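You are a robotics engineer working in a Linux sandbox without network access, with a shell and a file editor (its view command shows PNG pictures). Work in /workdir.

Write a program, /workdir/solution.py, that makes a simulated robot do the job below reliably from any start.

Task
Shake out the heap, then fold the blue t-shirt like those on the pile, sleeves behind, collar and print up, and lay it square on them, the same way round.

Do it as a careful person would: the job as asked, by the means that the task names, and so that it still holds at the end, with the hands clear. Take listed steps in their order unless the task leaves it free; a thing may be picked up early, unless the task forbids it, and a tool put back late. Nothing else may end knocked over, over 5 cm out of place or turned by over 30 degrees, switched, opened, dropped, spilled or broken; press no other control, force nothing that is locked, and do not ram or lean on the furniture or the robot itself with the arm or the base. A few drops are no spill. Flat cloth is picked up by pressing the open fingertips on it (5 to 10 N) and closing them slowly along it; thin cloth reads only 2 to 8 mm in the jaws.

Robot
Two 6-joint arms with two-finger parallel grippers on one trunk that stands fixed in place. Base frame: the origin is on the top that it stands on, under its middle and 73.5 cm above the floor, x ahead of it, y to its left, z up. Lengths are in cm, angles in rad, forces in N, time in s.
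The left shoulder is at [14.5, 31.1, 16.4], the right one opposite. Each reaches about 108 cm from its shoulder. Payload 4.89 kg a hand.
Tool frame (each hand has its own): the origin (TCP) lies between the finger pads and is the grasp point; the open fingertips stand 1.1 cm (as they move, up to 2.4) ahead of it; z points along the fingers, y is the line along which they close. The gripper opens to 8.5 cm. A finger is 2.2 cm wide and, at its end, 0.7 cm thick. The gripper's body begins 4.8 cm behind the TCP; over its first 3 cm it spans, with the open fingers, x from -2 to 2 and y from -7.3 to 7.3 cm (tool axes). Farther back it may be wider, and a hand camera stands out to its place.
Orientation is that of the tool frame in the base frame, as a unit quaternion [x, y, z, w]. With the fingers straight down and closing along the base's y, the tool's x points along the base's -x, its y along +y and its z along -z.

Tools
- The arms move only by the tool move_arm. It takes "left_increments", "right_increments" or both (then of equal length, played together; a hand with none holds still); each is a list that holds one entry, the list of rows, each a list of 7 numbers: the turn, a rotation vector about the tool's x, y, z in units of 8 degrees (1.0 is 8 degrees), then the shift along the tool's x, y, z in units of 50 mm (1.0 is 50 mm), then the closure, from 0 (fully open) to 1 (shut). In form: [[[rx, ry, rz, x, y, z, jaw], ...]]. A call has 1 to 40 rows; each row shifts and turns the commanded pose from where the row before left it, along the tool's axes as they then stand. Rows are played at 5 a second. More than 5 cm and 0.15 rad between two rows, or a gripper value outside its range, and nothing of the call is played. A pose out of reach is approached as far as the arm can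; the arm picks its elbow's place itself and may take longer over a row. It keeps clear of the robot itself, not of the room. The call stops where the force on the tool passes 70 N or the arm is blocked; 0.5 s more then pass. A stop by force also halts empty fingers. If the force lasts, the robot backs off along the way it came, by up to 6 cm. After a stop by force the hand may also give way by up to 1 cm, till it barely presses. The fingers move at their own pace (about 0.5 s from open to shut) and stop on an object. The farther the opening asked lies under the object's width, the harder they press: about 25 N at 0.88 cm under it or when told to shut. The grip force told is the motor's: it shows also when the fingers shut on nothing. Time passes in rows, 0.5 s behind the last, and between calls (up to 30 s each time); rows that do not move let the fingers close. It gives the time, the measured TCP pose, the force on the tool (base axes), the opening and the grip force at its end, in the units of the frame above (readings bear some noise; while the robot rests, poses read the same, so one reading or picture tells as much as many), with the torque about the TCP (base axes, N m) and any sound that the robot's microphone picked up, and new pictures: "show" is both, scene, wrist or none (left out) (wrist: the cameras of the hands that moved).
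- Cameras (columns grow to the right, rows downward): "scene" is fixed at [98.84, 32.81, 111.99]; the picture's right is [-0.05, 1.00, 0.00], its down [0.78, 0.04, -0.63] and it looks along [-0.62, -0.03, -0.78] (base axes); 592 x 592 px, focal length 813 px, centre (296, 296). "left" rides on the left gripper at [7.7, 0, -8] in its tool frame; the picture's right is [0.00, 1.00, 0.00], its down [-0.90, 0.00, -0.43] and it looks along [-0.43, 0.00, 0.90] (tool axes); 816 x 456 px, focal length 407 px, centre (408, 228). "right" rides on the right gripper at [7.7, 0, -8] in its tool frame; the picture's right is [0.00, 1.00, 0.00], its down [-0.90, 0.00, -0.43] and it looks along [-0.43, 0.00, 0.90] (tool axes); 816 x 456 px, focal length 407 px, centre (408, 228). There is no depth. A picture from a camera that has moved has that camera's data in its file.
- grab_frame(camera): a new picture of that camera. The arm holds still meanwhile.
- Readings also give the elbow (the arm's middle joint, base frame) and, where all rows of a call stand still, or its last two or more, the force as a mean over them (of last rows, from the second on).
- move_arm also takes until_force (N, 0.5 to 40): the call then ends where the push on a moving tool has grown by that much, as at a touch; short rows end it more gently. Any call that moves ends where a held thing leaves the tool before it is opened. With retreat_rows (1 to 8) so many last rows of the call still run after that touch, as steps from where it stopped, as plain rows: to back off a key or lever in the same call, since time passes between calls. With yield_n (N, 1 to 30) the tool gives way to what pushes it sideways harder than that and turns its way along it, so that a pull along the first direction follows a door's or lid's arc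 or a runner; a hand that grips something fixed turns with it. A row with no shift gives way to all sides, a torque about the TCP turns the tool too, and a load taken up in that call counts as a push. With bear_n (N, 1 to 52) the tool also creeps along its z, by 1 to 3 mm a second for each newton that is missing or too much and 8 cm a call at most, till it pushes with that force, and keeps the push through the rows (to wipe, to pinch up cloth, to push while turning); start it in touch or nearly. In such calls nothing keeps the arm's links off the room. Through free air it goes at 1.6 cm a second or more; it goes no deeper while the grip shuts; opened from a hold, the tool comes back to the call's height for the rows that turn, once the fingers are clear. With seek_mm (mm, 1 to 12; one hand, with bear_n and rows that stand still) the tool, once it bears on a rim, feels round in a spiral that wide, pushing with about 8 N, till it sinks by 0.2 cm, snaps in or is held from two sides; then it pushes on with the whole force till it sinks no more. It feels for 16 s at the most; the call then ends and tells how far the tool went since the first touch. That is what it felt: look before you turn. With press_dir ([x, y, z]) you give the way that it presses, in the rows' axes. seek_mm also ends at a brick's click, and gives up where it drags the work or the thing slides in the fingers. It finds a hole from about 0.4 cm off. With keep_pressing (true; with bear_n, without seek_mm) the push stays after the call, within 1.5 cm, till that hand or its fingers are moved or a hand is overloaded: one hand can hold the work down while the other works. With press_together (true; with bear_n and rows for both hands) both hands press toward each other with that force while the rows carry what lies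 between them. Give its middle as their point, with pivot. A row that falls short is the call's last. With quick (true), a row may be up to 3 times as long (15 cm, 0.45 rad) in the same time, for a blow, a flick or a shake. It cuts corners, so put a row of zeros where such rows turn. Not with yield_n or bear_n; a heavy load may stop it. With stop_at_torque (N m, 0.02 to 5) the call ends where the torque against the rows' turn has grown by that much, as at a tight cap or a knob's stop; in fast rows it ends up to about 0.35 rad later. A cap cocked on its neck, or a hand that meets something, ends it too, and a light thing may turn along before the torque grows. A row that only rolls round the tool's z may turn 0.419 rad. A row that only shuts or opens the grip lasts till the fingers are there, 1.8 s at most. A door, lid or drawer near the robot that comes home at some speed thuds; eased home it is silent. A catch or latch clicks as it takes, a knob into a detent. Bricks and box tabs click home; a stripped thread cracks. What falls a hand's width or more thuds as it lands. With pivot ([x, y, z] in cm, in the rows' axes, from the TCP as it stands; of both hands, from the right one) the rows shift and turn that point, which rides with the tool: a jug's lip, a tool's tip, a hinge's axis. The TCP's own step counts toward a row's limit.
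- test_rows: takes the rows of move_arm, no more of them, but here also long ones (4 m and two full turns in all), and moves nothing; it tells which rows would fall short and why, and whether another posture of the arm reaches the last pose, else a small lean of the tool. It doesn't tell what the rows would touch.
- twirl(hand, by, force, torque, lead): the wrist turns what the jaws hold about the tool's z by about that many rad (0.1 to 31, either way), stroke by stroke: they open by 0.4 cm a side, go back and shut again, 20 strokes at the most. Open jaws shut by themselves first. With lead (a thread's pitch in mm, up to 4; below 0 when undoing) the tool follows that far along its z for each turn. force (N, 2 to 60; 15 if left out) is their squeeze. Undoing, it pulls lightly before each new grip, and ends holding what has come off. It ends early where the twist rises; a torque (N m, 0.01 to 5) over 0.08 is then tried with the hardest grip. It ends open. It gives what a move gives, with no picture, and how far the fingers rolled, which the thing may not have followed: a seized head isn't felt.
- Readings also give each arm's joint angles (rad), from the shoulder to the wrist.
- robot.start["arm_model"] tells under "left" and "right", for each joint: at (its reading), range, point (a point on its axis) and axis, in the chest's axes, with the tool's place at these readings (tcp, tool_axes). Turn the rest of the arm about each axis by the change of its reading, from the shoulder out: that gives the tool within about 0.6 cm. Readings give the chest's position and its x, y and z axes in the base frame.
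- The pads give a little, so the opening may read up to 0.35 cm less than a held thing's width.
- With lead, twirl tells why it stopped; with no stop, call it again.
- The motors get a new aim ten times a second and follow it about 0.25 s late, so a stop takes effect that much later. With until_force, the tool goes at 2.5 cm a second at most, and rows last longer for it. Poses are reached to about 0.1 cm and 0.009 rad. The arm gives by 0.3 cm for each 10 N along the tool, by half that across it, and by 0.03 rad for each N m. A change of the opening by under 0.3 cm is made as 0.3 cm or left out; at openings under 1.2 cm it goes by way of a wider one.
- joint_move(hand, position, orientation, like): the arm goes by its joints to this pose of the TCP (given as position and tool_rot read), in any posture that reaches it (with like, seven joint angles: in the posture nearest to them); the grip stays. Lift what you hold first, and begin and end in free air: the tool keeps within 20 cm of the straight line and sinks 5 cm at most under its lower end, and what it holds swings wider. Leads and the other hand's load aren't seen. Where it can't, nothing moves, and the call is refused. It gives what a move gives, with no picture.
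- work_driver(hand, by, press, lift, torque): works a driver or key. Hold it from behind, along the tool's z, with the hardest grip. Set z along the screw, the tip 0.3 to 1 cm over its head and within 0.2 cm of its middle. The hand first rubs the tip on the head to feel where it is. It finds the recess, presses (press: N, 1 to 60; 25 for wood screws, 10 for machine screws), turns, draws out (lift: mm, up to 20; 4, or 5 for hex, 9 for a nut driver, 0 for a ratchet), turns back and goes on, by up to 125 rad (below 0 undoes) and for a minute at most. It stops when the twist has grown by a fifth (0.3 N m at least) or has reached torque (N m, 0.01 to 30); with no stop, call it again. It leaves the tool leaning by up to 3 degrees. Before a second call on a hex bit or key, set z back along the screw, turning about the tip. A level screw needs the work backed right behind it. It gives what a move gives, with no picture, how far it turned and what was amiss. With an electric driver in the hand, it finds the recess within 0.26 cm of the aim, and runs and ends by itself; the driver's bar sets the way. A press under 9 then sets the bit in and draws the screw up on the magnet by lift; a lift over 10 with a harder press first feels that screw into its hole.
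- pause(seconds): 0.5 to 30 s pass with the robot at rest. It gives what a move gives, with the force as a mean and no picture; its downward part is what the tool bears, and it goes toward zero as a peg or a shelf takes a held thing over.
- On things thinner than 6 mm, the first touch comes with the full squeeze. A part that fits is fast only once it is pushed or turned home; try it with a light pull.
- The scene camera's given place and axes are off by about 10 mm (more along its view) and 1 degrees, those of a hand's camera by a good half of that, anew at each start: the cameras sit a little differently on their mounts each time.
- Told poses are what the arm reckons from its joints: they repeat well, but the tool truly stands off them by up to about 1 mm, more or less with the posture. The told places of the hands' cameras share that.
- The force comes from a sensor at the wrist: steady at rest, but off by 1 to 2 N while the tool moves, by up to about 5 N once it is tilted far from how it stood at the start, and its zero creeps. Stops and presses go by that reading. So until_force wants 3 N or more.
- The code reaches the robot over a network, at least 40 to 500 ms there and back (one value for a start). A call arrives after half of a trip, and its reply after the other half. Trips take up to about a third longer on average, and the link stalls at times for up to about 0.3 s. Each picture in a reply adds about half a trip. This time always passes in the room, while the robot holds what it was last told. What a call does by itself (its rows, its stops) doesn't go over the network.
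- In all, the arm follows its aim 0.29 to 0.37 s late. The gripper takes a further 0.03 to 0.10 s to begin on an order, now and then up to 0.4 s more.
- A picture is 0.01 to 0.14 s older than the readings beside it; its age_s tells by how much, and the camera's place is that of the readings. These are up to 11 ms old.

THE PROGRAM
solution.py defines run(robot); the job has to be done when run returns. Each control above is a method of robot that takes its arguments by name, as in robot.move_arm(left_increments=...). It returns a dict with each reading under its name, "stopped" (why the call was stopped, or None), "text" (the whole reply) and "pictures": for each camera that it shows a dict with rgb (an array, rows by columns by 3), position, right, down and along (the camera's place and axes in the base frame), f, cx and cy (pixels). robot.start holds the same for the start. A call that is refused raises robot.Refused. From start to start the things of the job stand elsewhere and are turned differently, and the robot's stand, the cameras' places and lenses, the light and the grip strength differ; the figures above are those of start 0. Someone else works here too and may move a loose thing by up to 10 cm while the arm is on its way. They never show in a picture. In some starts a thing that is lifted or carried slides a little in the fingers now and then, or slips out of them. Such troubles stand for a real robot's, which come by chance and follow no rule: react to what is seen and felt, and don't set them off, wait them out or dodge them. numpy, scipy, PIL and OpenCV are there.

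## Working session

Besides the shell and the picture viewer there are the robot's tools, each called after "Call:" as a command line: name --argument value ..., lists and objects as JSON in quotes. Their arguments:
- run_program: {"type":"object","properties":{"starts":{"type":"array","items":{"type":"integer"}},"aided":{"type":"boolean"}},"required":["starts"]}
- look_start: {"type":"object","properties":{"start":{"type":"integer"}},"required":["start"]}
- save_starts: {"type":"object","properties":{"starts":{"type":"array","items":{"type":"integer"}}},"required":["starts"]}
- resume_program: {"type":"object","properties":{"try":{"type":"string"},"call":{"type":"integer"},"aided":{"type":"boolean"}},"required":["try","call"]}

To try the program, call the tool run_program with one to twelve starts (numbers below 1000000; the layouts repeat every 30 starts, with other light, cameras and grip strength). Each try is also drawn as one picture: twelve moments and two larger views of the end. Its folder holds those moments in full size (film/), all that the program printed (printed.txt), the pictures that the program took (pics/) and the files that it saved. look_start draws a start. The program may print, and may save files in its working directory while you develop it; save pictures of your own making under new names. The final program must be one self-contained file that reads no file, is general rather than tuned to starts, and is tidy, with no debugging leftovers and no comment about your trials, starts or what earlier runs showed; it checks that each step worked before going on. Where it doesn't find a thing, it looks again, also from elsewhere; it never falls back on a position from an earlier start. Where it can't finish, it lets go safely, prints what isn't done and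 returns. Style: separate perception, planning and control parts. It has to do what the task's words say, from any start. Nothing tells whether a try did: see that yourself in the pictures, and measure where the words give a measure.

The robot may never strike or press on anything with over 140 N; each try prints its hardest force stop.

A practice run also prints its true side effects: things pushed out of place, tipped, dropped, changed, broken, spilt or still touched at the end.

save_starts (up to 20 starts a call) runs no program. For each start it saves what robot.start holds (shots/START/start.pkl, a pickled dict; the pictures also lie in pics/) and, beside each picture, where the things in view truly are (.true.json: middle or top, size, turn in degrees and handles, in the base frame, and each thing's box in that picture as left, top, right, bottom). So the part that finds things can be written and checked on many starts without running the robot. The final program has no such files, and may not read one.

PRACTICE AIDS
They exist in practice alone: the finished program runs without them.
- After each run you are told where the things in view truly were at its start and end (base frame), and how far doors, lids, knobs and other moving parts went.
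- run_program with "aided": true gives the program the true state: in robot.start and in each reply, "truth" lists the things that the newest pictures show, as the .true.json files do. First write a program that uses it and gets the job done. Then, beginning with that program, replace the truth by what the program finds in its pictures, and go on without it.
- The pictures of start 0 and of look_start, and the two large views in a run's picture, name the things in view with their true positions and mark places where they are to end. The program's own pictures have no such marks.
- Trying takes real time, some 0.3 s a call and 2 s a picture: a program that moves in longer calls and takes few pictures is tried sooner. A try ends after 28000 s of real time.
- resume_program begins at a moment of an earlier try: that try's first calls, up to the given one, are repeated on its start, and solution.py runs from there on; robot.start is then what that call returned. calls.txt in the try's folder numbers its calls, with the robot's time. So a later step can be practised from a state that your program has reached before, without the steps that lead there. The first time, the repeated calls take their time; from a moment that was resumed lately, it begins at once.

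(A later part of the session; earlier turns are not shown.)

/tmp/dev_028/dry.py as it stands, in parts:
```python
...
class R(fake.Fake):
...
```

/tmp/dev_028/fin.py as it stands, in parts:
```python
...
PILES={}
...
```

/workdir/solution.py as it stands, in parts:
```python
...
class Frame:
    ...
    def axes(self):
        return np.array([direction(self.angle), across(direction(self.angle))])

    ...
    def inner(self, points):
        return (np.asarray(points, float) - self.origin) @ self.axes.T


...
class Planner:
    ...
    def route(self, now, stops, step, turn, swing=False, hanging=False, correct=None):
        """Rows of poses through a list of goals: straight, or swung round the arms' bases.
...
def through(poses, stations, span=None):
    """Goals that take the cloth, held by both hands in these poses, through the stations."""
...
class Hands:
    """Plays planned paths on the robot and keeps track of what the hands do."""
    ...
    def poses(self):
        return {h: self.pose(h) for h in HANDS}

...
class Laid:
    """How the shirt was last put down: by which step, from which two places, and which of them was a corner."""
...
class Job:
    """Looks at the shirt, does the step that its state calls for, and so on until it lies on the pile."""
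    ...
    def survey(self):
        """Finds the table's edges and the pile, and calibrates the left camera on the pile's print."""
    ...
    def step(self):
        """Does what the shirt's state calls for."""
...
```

Call:
run_program --starts '[361,362,364,366,367,369,370,372,373,375,377,378]'

```text
start 361: the program ran to its end; ended at 243 s after 110 calls; force stops 0; side effects: none; picture: runs/030_start361/film.png
truly, at the start (base frame, cm): blue t-shirt middle [25.3, 23.1, 3.0], its own corners (two of the hem, then the upper outer ends) [[24.5, 30.2, 0.2], [25.1, 24.7, 0.1], [15.1, 19.5, 0.1], [32.8, 29.1, 0.1]], the middle of its top edge [22.6, 14.5, 0.4], 20% lying open; folded blue t-shirt middle [34.3, -25.3, 3.7], turned 78.0 degrees; folded blue t-shirt middle [33.3, -25.1, 1.6], turned 75.0 degrees; small grey board middle [33.7, -25.6, 0.3], turned 76.0 degrees
truly, at the end (base frame, cm): blue t-shirt middle [35.2, -25.4, 5.8], its own corners (two of the hem, then the upper outer ends) [[26.8, -24.7, 4.9], [26.6, -19.3, 4.9], [31.1, -27.8, 5.9], [34.2, -22.8, 4.9]], the middle of its top edge [24.4, -23.1, 5.0], 29% lying open; folded blue t-shirt middle [34.3, -25.3, 3.7], turned 78.0 degrees; folded blue t-shirt middle [33.3, -25.1, 1.6], turned 75.0 degrees; small grey board middle [33.7, -25.6, 0.3], turned 76.0 degrees
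shirt shaken out
shirt turned
shirt laid flat
shirt halved
shirt stacked

start 362: the program ran to its end; ended at 795 s after 309 calls; force stops 0; side effects: none; picture: runs/030_start362/film.png
truly, at the start (base frame, cm): blue t-shirt middle [22.7, 24.9, 3.0], its own corners (two of the hem, then the upper outer ends) [[23.5, 17.8, 0.2], [22.9, 23.3, 0.1], [32.9, 28.5, 0.1], [15.2, 18.9, 0.1]], the middle of its top edge [25.4, 33.5, 0.4], 20% lying open; folded blue t-shirt middle [28.5, -9.3, 3.7], turned 81.0 degrees; folded blue t-shirt middle [27.5, -9.0, 1.6], turned 78.0 degrees; small grey board middle [27.9, -9.6, 0.3], turned 80.0 degrees
truly, at the end (base frame, cm): blue t-shirt middle [28.6, -9.5, 5.9], its own corners (two of the hem, then the upper outer ends) [[20.2, -6.5, 4.9], [18.5, -3.1, 4.9], [25.7, -10.5, 5.6], [27.9, -8.1, 4.9]], the middle of its top edge [18.2, -8.2, 5.3], 31% lying open; folded blue t-shirt middle [28.5, -9.3, 3.7], turned 81.0 degrees; folded blue t-shirt middle [27.5, -9.0, 1.6], turned 78.0 degrees; small grey board middle [27.9, -9.6, 0.3], turned 80.0 degrees
shirt shaken out
shirt turned
shirt laid flat
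shirt halved
shirt stacked
it bulges: folding it again
shirt trailed out
shirt shaken out
shirt shaken out
shirt turned
shirt laid flat
shirt shaken out
shirt laid flat
shirt shaken out
shirt laid flat
shirt halved
shirt stacked

start 364: the program ran to its end; ended at 1103 s after 486 calls; force stops 0; side effects: none; picture: runs/030_start364/film.png
truly, at the start (base frame, cm): blue t-shirt middle [25.3, 23.1, 3.0], its own corners (two of the hem, then the upper outer ends) [[24.5, 30.2, 0.2], [25.1, 24.7, 0.1], [15.1, 19.5, 0.1], [32.8, 29.1, 0.1]], the middle of its top edge [22.6, 14.5, 0.4], 20% lying open; folded blue t-shirt middle [28.8, -14.2, 3.7], turned 105.0 degrees; folded blue t-shirt middle [27.8, -15.4, 1.6], turned 103.0 degrees; small grey board middle [28.4, -14.8, 0.3], turned 104.0 degrees
truly, at the end (base frame, cm): blue t-shirt middle [29.4, -13.8, 6.1], its own corners (two of the hem, then the upper outer ends) [[22.0, -15.1, 4.9], [18.7, -14.0, 4.9], [27.5, -18.8, 7.2], [26.8, -12.5, 4.9]], the middle of its top edge [19.0, -16.8, 4.9], 26% lying open; folded blue t-shirt middle [28.7, -14.2, 3.7], turned 105.0 degrees; folded blue t-shirt middle [27.7, -15.5, 1.6], turned 103.0 degrees; small grey board middle [28.4, -14.8, 0.3], turned 104.0 degrees
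shirt shaken out
shirt turned
shirt laid flat
shirt halved
shirt stacked
it bulges: folding it again
shirt trailed out
shirt shaken out
shirt shaken out
shirt shaken out
shirt turned
shirt laid flat
shirt halved
shirt stacked
it bulges: folding it again
shirt trailed out
setback: a pinch came up empty
shirt shaken out
shirt laid flat
shirt shaken out
setback: the left hand fell short (stopped in row 11 (left hand): the held thing left the tool; the commanded pose is now the measured one)
shirt shaken out
shirt shaken out
shirt shaken out
shirt turned
shirt laid flat
shirt halved
shirt stacked
Not done: the shirt is on the pile, but it bulges.

start 366: the program ran to its end; ended at 228 s after 110 calls; force stops 0; side effects: none; picture: runs/030_start366/film.png
truly, at the start (base frame, cm): blue t-shirt middle [25.3, 23.1, 3.0], its own corners (two of the hem, then the upper outer ends) [[24.5, 30.2, 0.2], [25.1, 24.7, 0.1], [15.1, 19.5, 0.1], [32.8, 29.1, 0.1]], the middle of its top edge [22.6, 14.5, 0.4], 20% lying open; folded blue t-shirt middle [33.6, -15.8, 3.7], turned 93.0 degrees; folded blue t-shirt middle [32.4, -16.4, 1.6], turned 90.0 degrees; small grey board middle [33.1, -16.3, 0.3], turned 92.0 degrees
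truly, at the end (base frame, cm): blue t-shirt middle [34.6, -16.1, 5.8], its own corners (two of the hem, then the upper outer ends) [[26.8, -17.2, 4.9], [23.7, -13.0, 4.9], [32.3, -17.9, 5.7], [33.4, -13.8, 4.9]], the middle of its top edge [23.4, -16.1, 4.9], 30% lying open; folded blue t-shirt middle [33.6, -15.8, 3.7], turned 93.0 degrees; folded blue t-shirt middle [32.4, -16.4, 1.6], turned 90.0 degrees; small grey board middle [33.1, -16.3, 0.3], turned 92.0 degrees
shirt shaken out
shirt turned
shirt laid flat
shirt halved
shirt stacked

start 367: the program ran to its end; ended at 258 s after 110 calls; force stops 0; side effects: none; picture: runs/030_start367/film.png
truly, at the start (base frame, cm): blue t-shirt middle [22.7, 24.9, 3.0], its own corners (two of the hem, then the upper outer ends) [[23.5, 17.8, 0.2], [22.9, 23.3, 0.1], [32.9, 28.5, 0.1], [15.2, 18.9, 0.1]], the middle of its top edge [25.4, 33.5, 0.4], 20% lying open; folded blue t-shirt middle [31.6, -25.7, 3.7], turned 76.0 degrees; folded blue t-shirt middle [30.7, -25.7, 1.6], turned 73.0 degrees
truly, at the end (base frame, cm): blue t-shirt middle [32.6, -26.2, 5.9], its own corners (two of the hem, then the upper outer ends) [[24.4, -24.8, 4.9], [23.9, -19.5, 4.9], [29.2, -28.9, 5.6], [32.0, -23.6, 4.9]], the middle of its top edge [21.9, -22.8, 5.1], 28% lying open; small grey board middle [31.0, -26.0, 0.3], turned 75.0 degrees
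shirt shaken out
shirt turned
shirt laid flat
shirt halved
shirt stacked

start 369: the program ran to its end; ended at 291 s after 118 calls; force stops 0; side effects: none; picture: runs/030_start369/film.png
truly, at the start (base frame, cm): blue t-shirt middle [25.3, 23.1, 3.0], its own corners (two of the hem, then the upper outer ends) [[24.5, 30.2, 0.2], [25.1, 24.7, 0.1], [15.1, 19.5, 0.1], [32.8, 29.1, 0.1]], the middle of its top edge [22.6, 14.5, 0.4], 20% lying open; folded blue t-shirt middle [30.2, -15.3, 3.7], turned 110.0 degrees; folded blue t-shirt middle [29.3, -16.2, 1.6], turned 107.0 degrees; small grey board middle [29.8, -15.9, 0.3], turned 109.0 degrees
truly, at the end (base frame, cm): blue t-shirt middle [30.4, -15.2, 6.0], its own corners (two of the hem, then the upper outer ends) [[22.5, -18.6, 4.9], [19.6, -15.7, 4.9], [29.5, -20.3, 6.4], [27.4, -13.9, 4.8]], the middle of its top edge [20.1, -18.8, 4.9], 28% lying open; folded blue t-shirt middle [30.1, -15.3, 3.7], turned 110.0 degrees; folded blue t-shirt middle [29.3, -16.2, 1.6], turned 107.0 degrees; small grey board middle [29.8, -15.9, 0.3], turned 109.0 degrees
shirt shaken out
shirt turned
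shirt laid flat
shirt halved
shirt stacked

start 370: the program ran to its end; ended at 226 s after 112 calls; force stops 0; side effects: none; picture: runs/030_start370/film.png
truly, at the start (base frame, cm): blue t-shirt middle [22.7, 24.9, 3.0], its own corners (two of the hem, then the upper outer ends) [[23.5, 17.8, 0.2], [22.9, 23.3, 0.1], [32.9, 28.5, 0.1], [15.2, 18.9, 0.1]], the middle of its top edge [25.4, 33.5, 0.4], 20% lying open; folded blue t-shirt middle [31.9, -12.0, 3.7], turned 89.0 degrees; folded blue t-shirt middle [30.9, -12.2, 1.6], turned 86.0 degrees; small grey board middle [31.4, -12.4, 0.3], turned 87.0 degrees
truly, at the end (base frame, cm): blue t-shirt middle [32.7, -11.9, 5.9], its own corners (two of the hem, then the upper outer ends) [[24.8, -12.2, 4.9], [22.7, -8.6, 4.9], [30.0, -15.6, 5.7], [31.2, -9.8, 4.9]], the middle of its top edge [21.4, -11.0, 4.9], 29% lying open; folded blue t-shirt middle [31.9, -12.0, 3.7], turned 89.0 degrees; folded blue t-shirt middle [30.9, -12.2, 1.6], turned 86.0 degrees; small grey board middle [31.4, -12.4, 0.3], turned 87.0 degrees
shirt shaken out
shirt turned
shirt laid flat
shirt halved
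shirt stacked

start 372: the program ran to its end; ended at 243 s after 120 calls; force stops 0; side effects: none; picture: runs/030_start372/film.png
truly, at the start (base frame, cm): blue t-shirt middle [25.3, 23.1, 3.0], its own corners (two of the hem, then the upper outer ends) [[24.5, 30.2, 0.2], [25.1, 24.7, 0.1], [15.1, 19.5, 0.1], [32.8, 29.1, 0.1]], the middle of its top edge [22.6, 14.5, 0.4], 20% lying open; folded blue t-shirt middle [34.4, -11.3, 3.7], turned 81.0 degrees; folded blue t-shirt middle [33.4, -11.0, 1.6], turned 79.0 degrees; small grey board middle [33.8, -11.6, 0.3], turned 80.0 degrees
truly, at the end (base frame, cm): blue t-shirt middle [35.4, -11.6, 5.9], its own corners (two of the hem, then the upper outer ends) [[27.6, -11.1, 4.9], [30.8, -6.7, 5.4], [31.8, -13.4, 5.8], [34.8, -9.6, 4.9]], the middle of its top edge [23.7, -9.6, 4.9], 30% lying open; folded blue t-shirt middle [34.4, -11.3, 3.7], turned 81.0 degrees; folded blue t-shirt middle [33.4, -10.9, 1.6], turned 79.0 degrees; small grey board middle [33.8, -11.6, 0.3], turned 80.0 degrees
shirt shaken out
shirt turned
shirt laid flat
shirt halved
shirt stacked

start 373: the program ran to its end; ended at 265 s after 118 calls; force stops 0; side effects: none; picture: runs/030_start373/film.png
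truly, at the start (base frame, cm): blue t-shirt middle [22.7, 24.9, 3.0], its own corners (two of the hem, then the upper outer ends) [[23.5, 17.8, 0.2], [22.9, 23.3, 0.1], [32.9, 28.5, 0.1], [15.2, 18.9, 0.1]], the middle of its top edge [25.4, 33.5, 0.4], 20% lying open; folded blue t-shirt middle [33.4, -18.7, 3.7], turned 96.0 degrees; folded blue t-shirt middle [32.2, -19.5, 1.6], turned 94.0 degrees; small grey board middle [32.9, -19.2, 0.3], turned 95.0 degrees
truly, at the end (base frame, cm): blue t-shirt middle [34.4, -19.2, 5.9], its own corners (two of the hem, then the upper outer ends) [[27.6, -18.9, 4.9], [27.0, -18.3, 5.1], [30.8, -21.8, 5.9], [32.1, -16.4, 4.9]], the middle of its top edge [22.3, -19.7, 4.9], 31% lying open; folded blue t-shirt middle [33.3, -18.7, 3.7], turned 97.0 degrees; folded blue t-shirt middle [32.2, -19.6, 1.6], turned 94.0 degrees; small grey board middle [32.9, -19.2, 0.3], turned 95.0 degrees
shirt shaken out
shirt turned
shirt laid flat
shirt halved
shirt stacked

start 375: the program ran to its end; ended at 949 s after 414 calls; force stops 0; side effects: none; picture: runs/030_start375/film.png
truly, at the start (base frame, cm): blue t-shirt middle [22.7, 24.9, 3.0], its own corners (two of the hem, then the upper outer ends) [[23.5, 17.8, 0.2], [22.9, 23.3, 0.1], [32.9, 28.5, 0.1], [15.2, 18.9, 0.1]], the middle of its top edge [25.4, 33.5, 0.4], 20% lying open; folded blue t-shirt middle [28.9, -13.1, 3.7], turned 109.0 degrees; folded blue t-shirt middle [28.0, -14.1, 1.6], turned 107.0 degrees; small grey board middle [28.5, -13.7, 0.3], turned 108.0 degrees
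truly, at the end (base frame, cm): blue t-shirt middle [29.9, -13.3, 5.8], its own corners (two of the hem, then the upper outer ends) [[22.6, -18.2, 4.9], [18.0, -13.3, 5.4], [28.4, -16.9, 5.6], [28.1, -11.0, 4.8]], the middle of its top edge [19.9, -17.0, 5.3], 29% lying open; folded blue t-shirt middle [28.8, -13.1, 3.7], turned 109.0 degrees; folded blue t-shirt middle [28.0, -14.1, 1.6], turned 107.0 degrees; small grey board middle [28.5, -13.7, 0.3], turned 108.0 degrees
shirt shaken out
shirt turned
shirt laid flat
shirt halved
shirt stacked
it bulges: folding it again
shirt trailed out
shirt shaken out
shirt laid flat
shirt shaken out
shirt laid flat
shirt shaken out
shirt laid flat
shirt shaken out
shirt laid flat
shirt shaken out
shirt laid flat
shirt shaken out
shirt laid flat
shirt shaken out
shirt laid flat
shirt shaken out
shirt laid flat
shirt halved
shirt stacked

start 377: the program ran to its end; ended at 241 s after 104 calls; force stops 0; side effects: none; picture: runs/030_start377/film.png
truly, at the start (base frame, cm): blue t-shirt middle [22.7, 24.9, 3.0], its own corners (two of the hem, then the upper outer ends) [[23.5, 17.8, 0.2], [22.9, 23.3, 0.1], [32.9, 28.5, 0.1], [15.2, 18.9, 0.1]], the middle of its top edge [25.4, 33.5, 0.4], 20% lying open; folded blue t-shirt middle [35.1, -23.5, 3.7], turned 80.0 degrees; folded blue t-shirt middle [34.1, -23.3, 1.6], turned 77.0 degrees; small grey board middle [34.5, -23.9, 0.3], turned 79.0 degrees
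truly, at the end (base frame, cm): blue t-shirt middle [35.8, -23.7, 5.9], its own corners (two of the hem, then the upper outer ends) [[27.4, -22.1, 4.9], [25.9, -18.6, 4.9], [33.2, -26.2, 6.3], [34.7, -19.8, 4.8]], the middle of its top edge [25.4, -21.2, 5.1], 27% lying open; folded blue t-shirt middle [34.1, -23.2, 1.6], turned 77.0 degrees; small grey board middle [34.5, -23.9, 0.3], turned 79.0 degrees
shirt shaken out
shirt turned
shirt laid flat
shirt halved
shirt stacked

start 378: the program ran to its end; ended at 220 s after 111 calls; force stops 0; side effects: none; picture: runs/030_start378/film.png
truly, at the start (base frame, cm): blue t-shirt middle [25.3, 23.1, 3.0], its own corners (two of the hem, then the upper outer ends) [[24.5, 30.2, 0.2], [25.1, 24.7, 0.1], [15.1, 19.5, 0.1], [32.8, 29.1, 0.1]], the middle of its top edge [22.6, 14.5, 0.4], 20% lying open; folded blue t-shirt middle [31.1, -9.9, 3.7], turned 110.0 degrees; folded blue t-shirt middle [30.3, -10.8, 1.6], turned 107.0 degrees; small grey board middle [30.8, -10.5, 0.3], turned 109.0 degrees
truly, at the end (base frame, cm): blue t-shirt middle [32.0, -9.9, 5.9], its own corners (two of the hem, then the upper outer ends) [[24.7, -13.5, 4.9], [22.1, -9.9, 4.9], [30.8, -14.6, 6.7], [30.3, -9.6, 4.9]], the middle of its top edge [21.2, -13.7, 5.0], 30% lying open; folded blue t-shirt middle [31.1, -9.9, 3.7], turned 110.0 degrees; folded blue t-shirt middle [30.3, -10.8, 1.6], turned 107.0 degrees; small grey board middle [30.8, -10.5, 0.3], turned 109.0 degrees
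shirt shaken out
shirt turned
shirt laid flat
shirt halved
shirt stacked
```

```bash
cd /workdir; python3 dev/clean.py 030
```

```text
361.135 print [-0.7  0.4] 1.1 far [-10.1 -10.5 -10.2] near [10.4 10.3 10.1] bot [11.6 11.6 11.4] top [-11.  -10.6 -11.3] hmax 8.2 over [0.4 1.1][0.4 1.1] None
362.143 print [-0.5  0.9] 1.1 far [-10.1  -8.8  -8.7] near [10.1  9.9  9.8] bot [10.6 10.9 10.8] top [ -9.8 -10.6 -11.7] hmax 9.4 over [1.2 0.8][0.1 0.9] it bulges
362.351 print [-0.4  0.1] 1.1 far [-10.2 -11.2 -10.8] near [10.5 10.2  9.6] bot [10.8 10.9 10.8] top [-11.8 -12.1 -12.5] hmax 8.6 over [1.4 1.9][-0.1  1.1] None
364.143 print [-0.8  0.7] 0.8 far [-10.2 -10.   -9.1] near [10.2 10.2 10. ] bot [11.  11.1 10.9] top [-10.8 -10.6 -11.5] hmax 8.8 over [1. 1.][0.7 1.1] it bulges
364.305 print [-0.7  0.6] 0.7 far [ -9.5 -10.   -9.9] near [ 9.9 10.2 10.4] bot [10.5 11.  10.6] top [-11.4 -11.9 -11.9] hmax 9.3 over [1.2 1. ][-0.2  1. ] it bulges
364.535 print [-1.   0.9] 1.2 far [-9.  -9.1 -9. ] near [10.   9.9 10. ] bot [11.2 11.1 10.6] top [-10.3 -10.3 -11.8] hmax 9.5 over [ 1.4 -0.2][1.  0.8] it bulges
366.133 print [-0.6  0.4] 0.4 far [-10.5 -11.  -11.3] near [10.1 10.2 10.3] bot [11.6 11.2 10.9] top [-11.  -10.7 -11.6] hmax 7.9 over [0.7 1.9][0.5 0.9] None
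367.133 print [-0.3  0.4] 0.4 far [ -9.9 -10.5 -10.5] near [9.7 9.7 9.7] bot [11.5 11.3 11.1] top [-10.9 -10.6 -11.4] hmax 7.6 over [1.2 1.3][0.4 0.4] None
369.143 print [-1.2  0.9] -2.2 far [-10.  -10.1  -9.9] near [9.7 9.6 9.7] bot [10.4 10.8 10.8] top [-11.2 -10.9 -11.7] hmax 8.4 over [1.4 1. ][-0.2  0.8] None
370.135 print [-0.9  0.6] -0.5 far [ -9.9 -10.1 -10. ] near [10.  10.   9.9] bot [10.7 10.9 10.8] top [-11.  -10.8 -12.1] hmax 8.2 over [1.4 0.9][-0.   0.8] None
372.144 print [-1.1  0.5] -1.1 far [-10.3 -10.7 -10.7] near [10.2 10.3  9.9] bot [11.6 11.3 11.5] top [-11.2 -11.3 -11.5] hmax 8.8 over [0.9 1.4][0.6 0.9] None
373.143 print [-1.6  0.2] -0.5 far [-10.7 -11.4 -11.5] near [10.1 10.1  9.7] bot [12.1 12.  11.3] top [-12.1 -11.7 -12. ] hmax 8.4 over [1.2 2. ][1.  0.7] None
375.143 print [-0.3  0.2] 0.3 far [ -9.5 -10.8  -9.6] near [9.9 9.9 9.7] bot [11.4 10.9 10.9] top [-10.7 -10.5 -10.9] hmax 8.6 over [0.8 1.7][0.3 0.7] it bulges
375.460 print [-0.2  0.1] 3.4 far [-10.8 -10.8 -10.4] near [ 9.5  9.5 10. ] bot [11.7 11.1 10.8] top [-10.2 -10.5 -11.7] hmax 7.4 over [1.1 1.7][0.7 0.8] None
377.129 print [-0.5  0.4] -0.3 far [-9.6 -9.9 -9.8] near [9.7 9.7 9.8] bot [11.  10.9 10.9] top [-10.6 -10.1 -11.6] hmax 7.4 over [0.9 0.9][0.1 0.5] None
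378.133 print [-0.9  0.6] -0.9 far [-10.8 -10.8  -9.7] near [10.1 10.2 10. ] bot [11.6 11.4 11.4] top [-11.1 -11.  -11.1] hmax 7.9 over [0.8 1.7][0.5 0.8] None
```

View /workdir/pics/m.png

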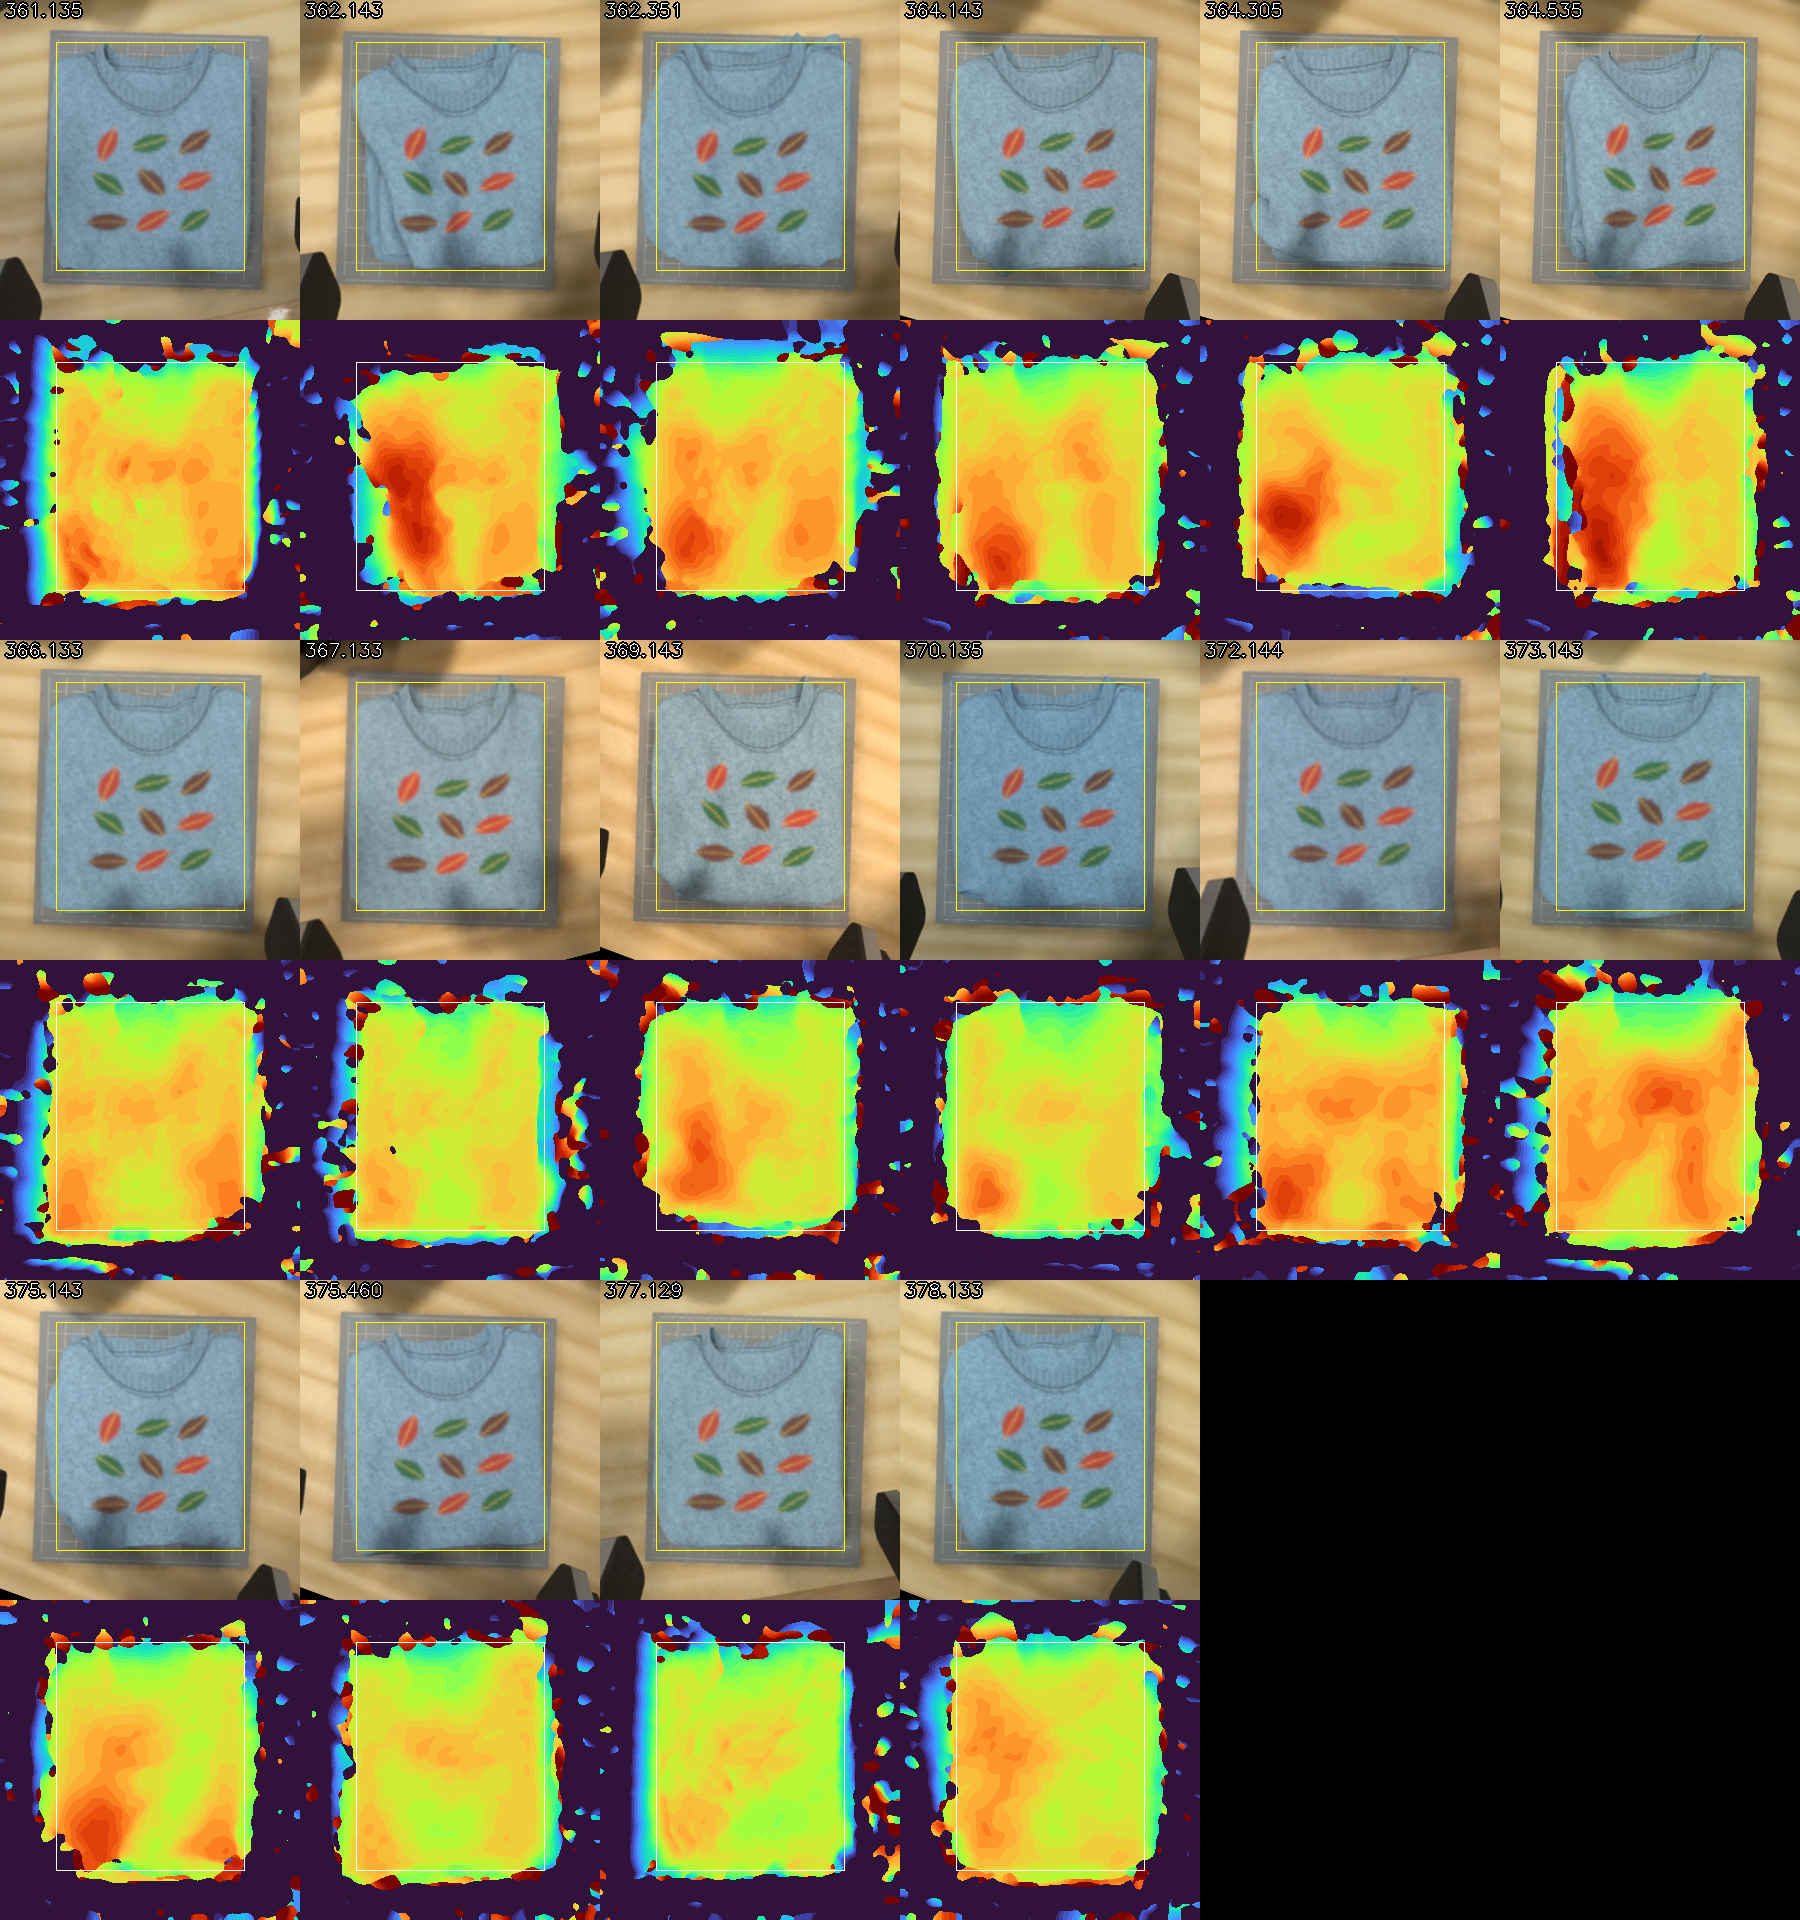

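```bash
cd /workdir; cp pics/m.png pics/m030.png; (python3 dev/clean.py 028 > /tmp/m028.txt 2>&1 &) ; cat dev/dry.py; ls runs/030_start364 | head; sed -n 95,112p runs/030_start364/calls.txt | cut -c1-260
```

```text
#!/usr/bin/env python3
"""dry.py starts... : runs solution.py on a kinematic fake with pictures pasted together from earlier runs"""
import sys,os,time,json,glob,pickle; sys.path[:0]=['/workdir','/workdir/dev','/tmp']; os.chdir('/tmp')
import solution as S, fake, numpy as np, cv2
from cam import load
from fin import PILES
if os.environ.get("W"): import why
PILES.setdefault(21,dict(centre=[32.5,-21,3],yaw=80))
def tex(f,z,lane):
    v=S.TopView(S.Picture(load('/workdir/runs/'+f)),z); m=v.cloth()&(S.CELLS[...,0]>9)&(S.CELLS[...,0]<58)
    m=min(S.pieces(m,100),key=lambda p: abs(S.CELLS[p][:,1].mean()-lane)); return v.rgb*(170/np.median(v.rgb[m][:,2])),S.grown(m,0.2),lane
lane=lambda k: min(max(PILES[k]['centre'][1]+15,-12)+21,27)
T=dict(heap=tex('016_start14/pics/002_left.png',.6,24),right=tex('016_start14/pics/017_left.png',.6,lane(14)),wrong=tex('016_start16/pics/017_left.png',.6,lane(16)),
  turned=tex('016_start16/pics/029_left.png',.6,20),flat=tex('016_start14/pics/031_left.png',.6,lane(14)),half=tex('016_start14/pics/042_left.png',.6,lane(14)),junk=tex('016_start2/pics/018_left.png',.6,lane(2)))
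PT=tex('015_start14/pics/009_left.png',4.5,PILES[14]['centre'][1]); PF=S.Frame(np.array(PILES[14]['centre'][:2]),(PILES[14]['yaw']-90)*S.DEG)
def paste(img,t,P):
    c=((P-S.CORNER)*S.SCALE)[...,::-1].astype('f4'); m=cv2.remap(t[1].astype('f4'),c,None,cv2.INTER_LINEAR)[...,None]
    return img*(1-m)+m*cv2.remap(t[0].astype('f4'),c,None,cv2.INTER_LINEAR)
class R(fake.Fake):
    def __init__(s,k,seq):
        super().__init__(k); s.k=k; s.seq=seq; s.was=False; s.front,s.left=(57.5,55) if k in (20,27) else (52.5,73)
        s.pile=S.Frame(np.array(PILES[k]['centre'][:2]),(PILES[k]['yaw']-90)*S.DEG)
    def move_arm(s,**kw):
        r=super().move_arm(**kw); now=min(r['left_width'],r['right_width'])<0.3
        if s.was and not now: s.seq=s.seq[1:]
        s.was=now; return r
    def grab_frame(s,camera):
        s.t+=0.3
        if camera=='scene': return dict(stopped=None,pictures=dict(scene=s.start['pictures']['scene']))
        Rm=S.Rotation.from_quat(s.r[camera+'_tool_rot']); A=Rm.as_matrix()@S.CAMERA_AXES
        d=dict(position=np.array(s.r[camera+'_position'])+Rm.apply(S.CAMERA_PLACE),right=A[:,0],down=A[:,1],along=A[:,2],f=407.,cx=408.,cy=228.)
        p=S.Picture(d); px=np.stack(np.meshgrid(np.arange(816),np.arange(456)),-1); P=p.on_level(px,0.3)
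        img=np.where((P[...,:1]<s.front),[215,170,110],[170,120,80]).astype('f4'); img[P[...,1]>s.left]=[120,115,105]
        st=s.seq[0]
        if st=='heap':
            Q=P-([5,-20] if s.k in (20,27) else 0)
            if s.k not in (2,7,8,10,11,13,14,15,16,17,19,21,22,24,25,27): Q=48-Q
        elif st=='turned': Q=P-[0,max(max(PILES[s.k]['centre'][1]+15,-12)+6,8)-8]
        elif st!='done': Q=P-[0,lane(s.k)-T[st][2]]
        if st!='done': img=paste(img,T[st],Q)
        img=paste(img,PT,PF.outer(s.pile.inner(p.on_level(px,4.5 if st!='done' else 7.5))))
        d['rgb']=img.clip(0,255).astype('u1'); return dict(stopped=None,pictures={camera:d})
for a in sys.argv[1:]:
    k=int(a.rstrip('jw')); wrong=(k not in (2,7,8,10,11,13,14,15,16,17,19,21,22,24,25,27)) or 'w' in a
    r=R(k,['heap']+['junk']*a.count('j')+(['wrong','turned'] if wrong else ['right'])+['flat','half','done'])
    S.fault_on_pile=lambda *x: None
    S.shows_print=lambda *x: r.seq[0]=='wrong'
    out=[]; S.print=lambda *x: out.append(' '.join(map(str,x))); t=time.time()
    if hasattr(S,'LOG'): S.LOG.clear(); S.DRY=True
    S.run(r); print(a,round(r.t),round(time.time()-t),' | '.join(out)[:600])
calls.txt
film
film.png
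pics
printed.txt
solution.py
95 220.4 s move_arm
96 221.7 s move_arm
97 222.8 s move_arm
98 224.2 s move_arm
99 227.5 s move_arm
100 228.7 s move_arm
101 229.8 s move_arm
102 231.3 s move_arm
103 234.5 s move_arm
104 235.8 s move_arm
105 236.9 s move_arm
106 238.5 s move_arm
107 241.9 s move_arm
108 243.2 s move_arm
109 244.3 s move_arm
110 245.7 s move_arm
111 249.2 s move_arm
112 250.5 s move_arm
```

```bash
cd /workdir; cat > /tmp/leans.py <<'E'
import sys,os; sys.path[:0]=['/workdir','/workdir/dev','/tmp']; os.chdir('/tmp')
import solution as S, numpy as np
src=open('/workdir/dev/dry.py').read().split('for a in sys.argv')[0]
exec(src)
orig=S.Hands.carry
def carry(self,stations,span=None,**o):
    if 'correct' in o:
        paths=self.planner.route(self.poses(),S.through(self.poses(),stations,span),hanging=True,correct=o['correct'],**S.GENTLE)
        F=JOB.pile.frame; n=len(paths['left'])
        idx=np.linspace(0,n-1,5).round().astype(int)
        for h in S.HANDS:
            OUT.append(h[0]+' '+' '.join('(%5.1f %5.1f %4.1f|%3.0f %3.0f)'%(*F.inner(paths[h][i].point[:2]),paths[h][i].point[2],*(F.axes@paths[h][i].lean/S.DEG)) for i in idx))
    return orig(self,stations,span,**o)
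S.Hands.carry=carry
oi=S.Job.__init__
def init(self,r):
    global JOB; JOB=self; oi(self,r)
S.Job.__init__=init
for a in sys.argv[1:]:
    k=int(a); r=R(k,['flat','half','done']); OUT=[]
    S.fault_on_pile=lambda *x: None
    S.print=lambda *x: None
    job=S.Job(r); job.survey(); job.laid=S.Laid('laid flat')
    job.step(); job.step()
    print(k,PILES[k]['centre'],PILES[k]['yaw']); print('\n'.join(OUT))
E
nproc; for g in "2 4 15" "9 6 13" "1 7 10" "12 17 18" "0 14 28" "29 20 27" "3 5 8" "21 23 25"; do python3 /tmp/leans.py $g > "/tmp/le_${g// /_}.txt" 2>&1 & done; wait; cat /tmp/le_*.txt; cat /tmp/m028.txt
```

```text
2
0 [29.4, -18.4, 3.7] 68.0

14 [30.4, -22.5, 3.7] 100.0

28 [33.5, -7.7, 3.7] 74.0

12 [34.4, -11.3, 3.7] 81.0

17 [35.1, -23.5, 3.7] 80.0

18 [31.1, -9.9, 3.7] 110.0

1 [34.3, -25.3, 3.7] 78.0

7 [31.7, -25.7, 3.7] 76.0

10 [31.9, -12.0, 3.7] 89.0

21 [32.5, -21, 3] 80

23 [32.7, -23.5, 3.7] 62.0

25 [33.3, -12.9, 3.7] 105.0

29 [32.0, -23.2, 3.7] 78.0

20 [34.5, -46.8, 3.7] 75.0

27 [35.0, -41.3, 3.7] 120.0

2 [28.5, -9.3, 3.7] 81.0

4 [28.8, -14.2, 3.7] 105.0

15 [28.9, -13.1, 3.7] 109.0

3 [30.6, -7.6, 3.7] 95.0

5 [31.8, -22.2, 3.7] 106.0

8 [30.8, -24.3, 3.7] 78.0

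9 [30.2, -15.3, 3.7] 110.0

6 [33.6, -15.8, 3.7] 93.0

13 [33.4, -18.7, 3.7] 96.0
```

```bash
cd /workdir; sed -i 's/^    job=S.Job(r); job.survey.*$/    job=S.Job(r); job.survey(); job.laid=S.Laid("halved"); r.seq=["half","done"]; sh=job.look(); print("halved?",sh.frame is not None, S.lies_halved(sh,job.pile)); job.fold_onto_pile(sh)/; /job.step(); job.step()/d' /tmp/leans.py; time python3 /tmp/leans.py 4 6; cat /tmp/m028.txt
```

```text
halved? False FalseTraceback (most recent call last):
  File "/tmp/leans.py", line 23, in <module>
    job=S.Job(r); job.survey(); job.laid=S.Laid("halved"); r.seq=["half","done"]; sh=job.look(); print("halved?",sh.frame is not None, S.lies_halved(sh,job.pile)); job.fold_onto_pile(sh)
                                                                                                                                                                    ~~~~~~~~~~~~~~~~~~^^^^
  File "/workdir/solution.py", line 1385, in fold_onto_pile
    hold, span = self.take(stacking_holds(shirt, self.pile))
                           ~~~~~~~~~~~~~~^^^^^^^^^^^^^^^^^^
  File "/workdir/solution.py", line 1004, in stacking_holds
    collar_end = max(-pile.half[0], shirt.reach(0, line, -DOWN)) + 2.0
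                                    ~~~~~~~~~~~^^^^^^^^^^^^^^^^
  File "/workdir/solution.py", line 358, in reach
    return float(self.frame.inner(self.edge(self.frame.outer([down, side]), way @ self.frame.axes)) @ np.abs(way))
                 ^^^^^^^^^^^^^^^^
AttributeError: 'NoneType' object has no attribute 'inner'

real	0m5.447s
user	0m5.034s
sys	0m0.357s
```

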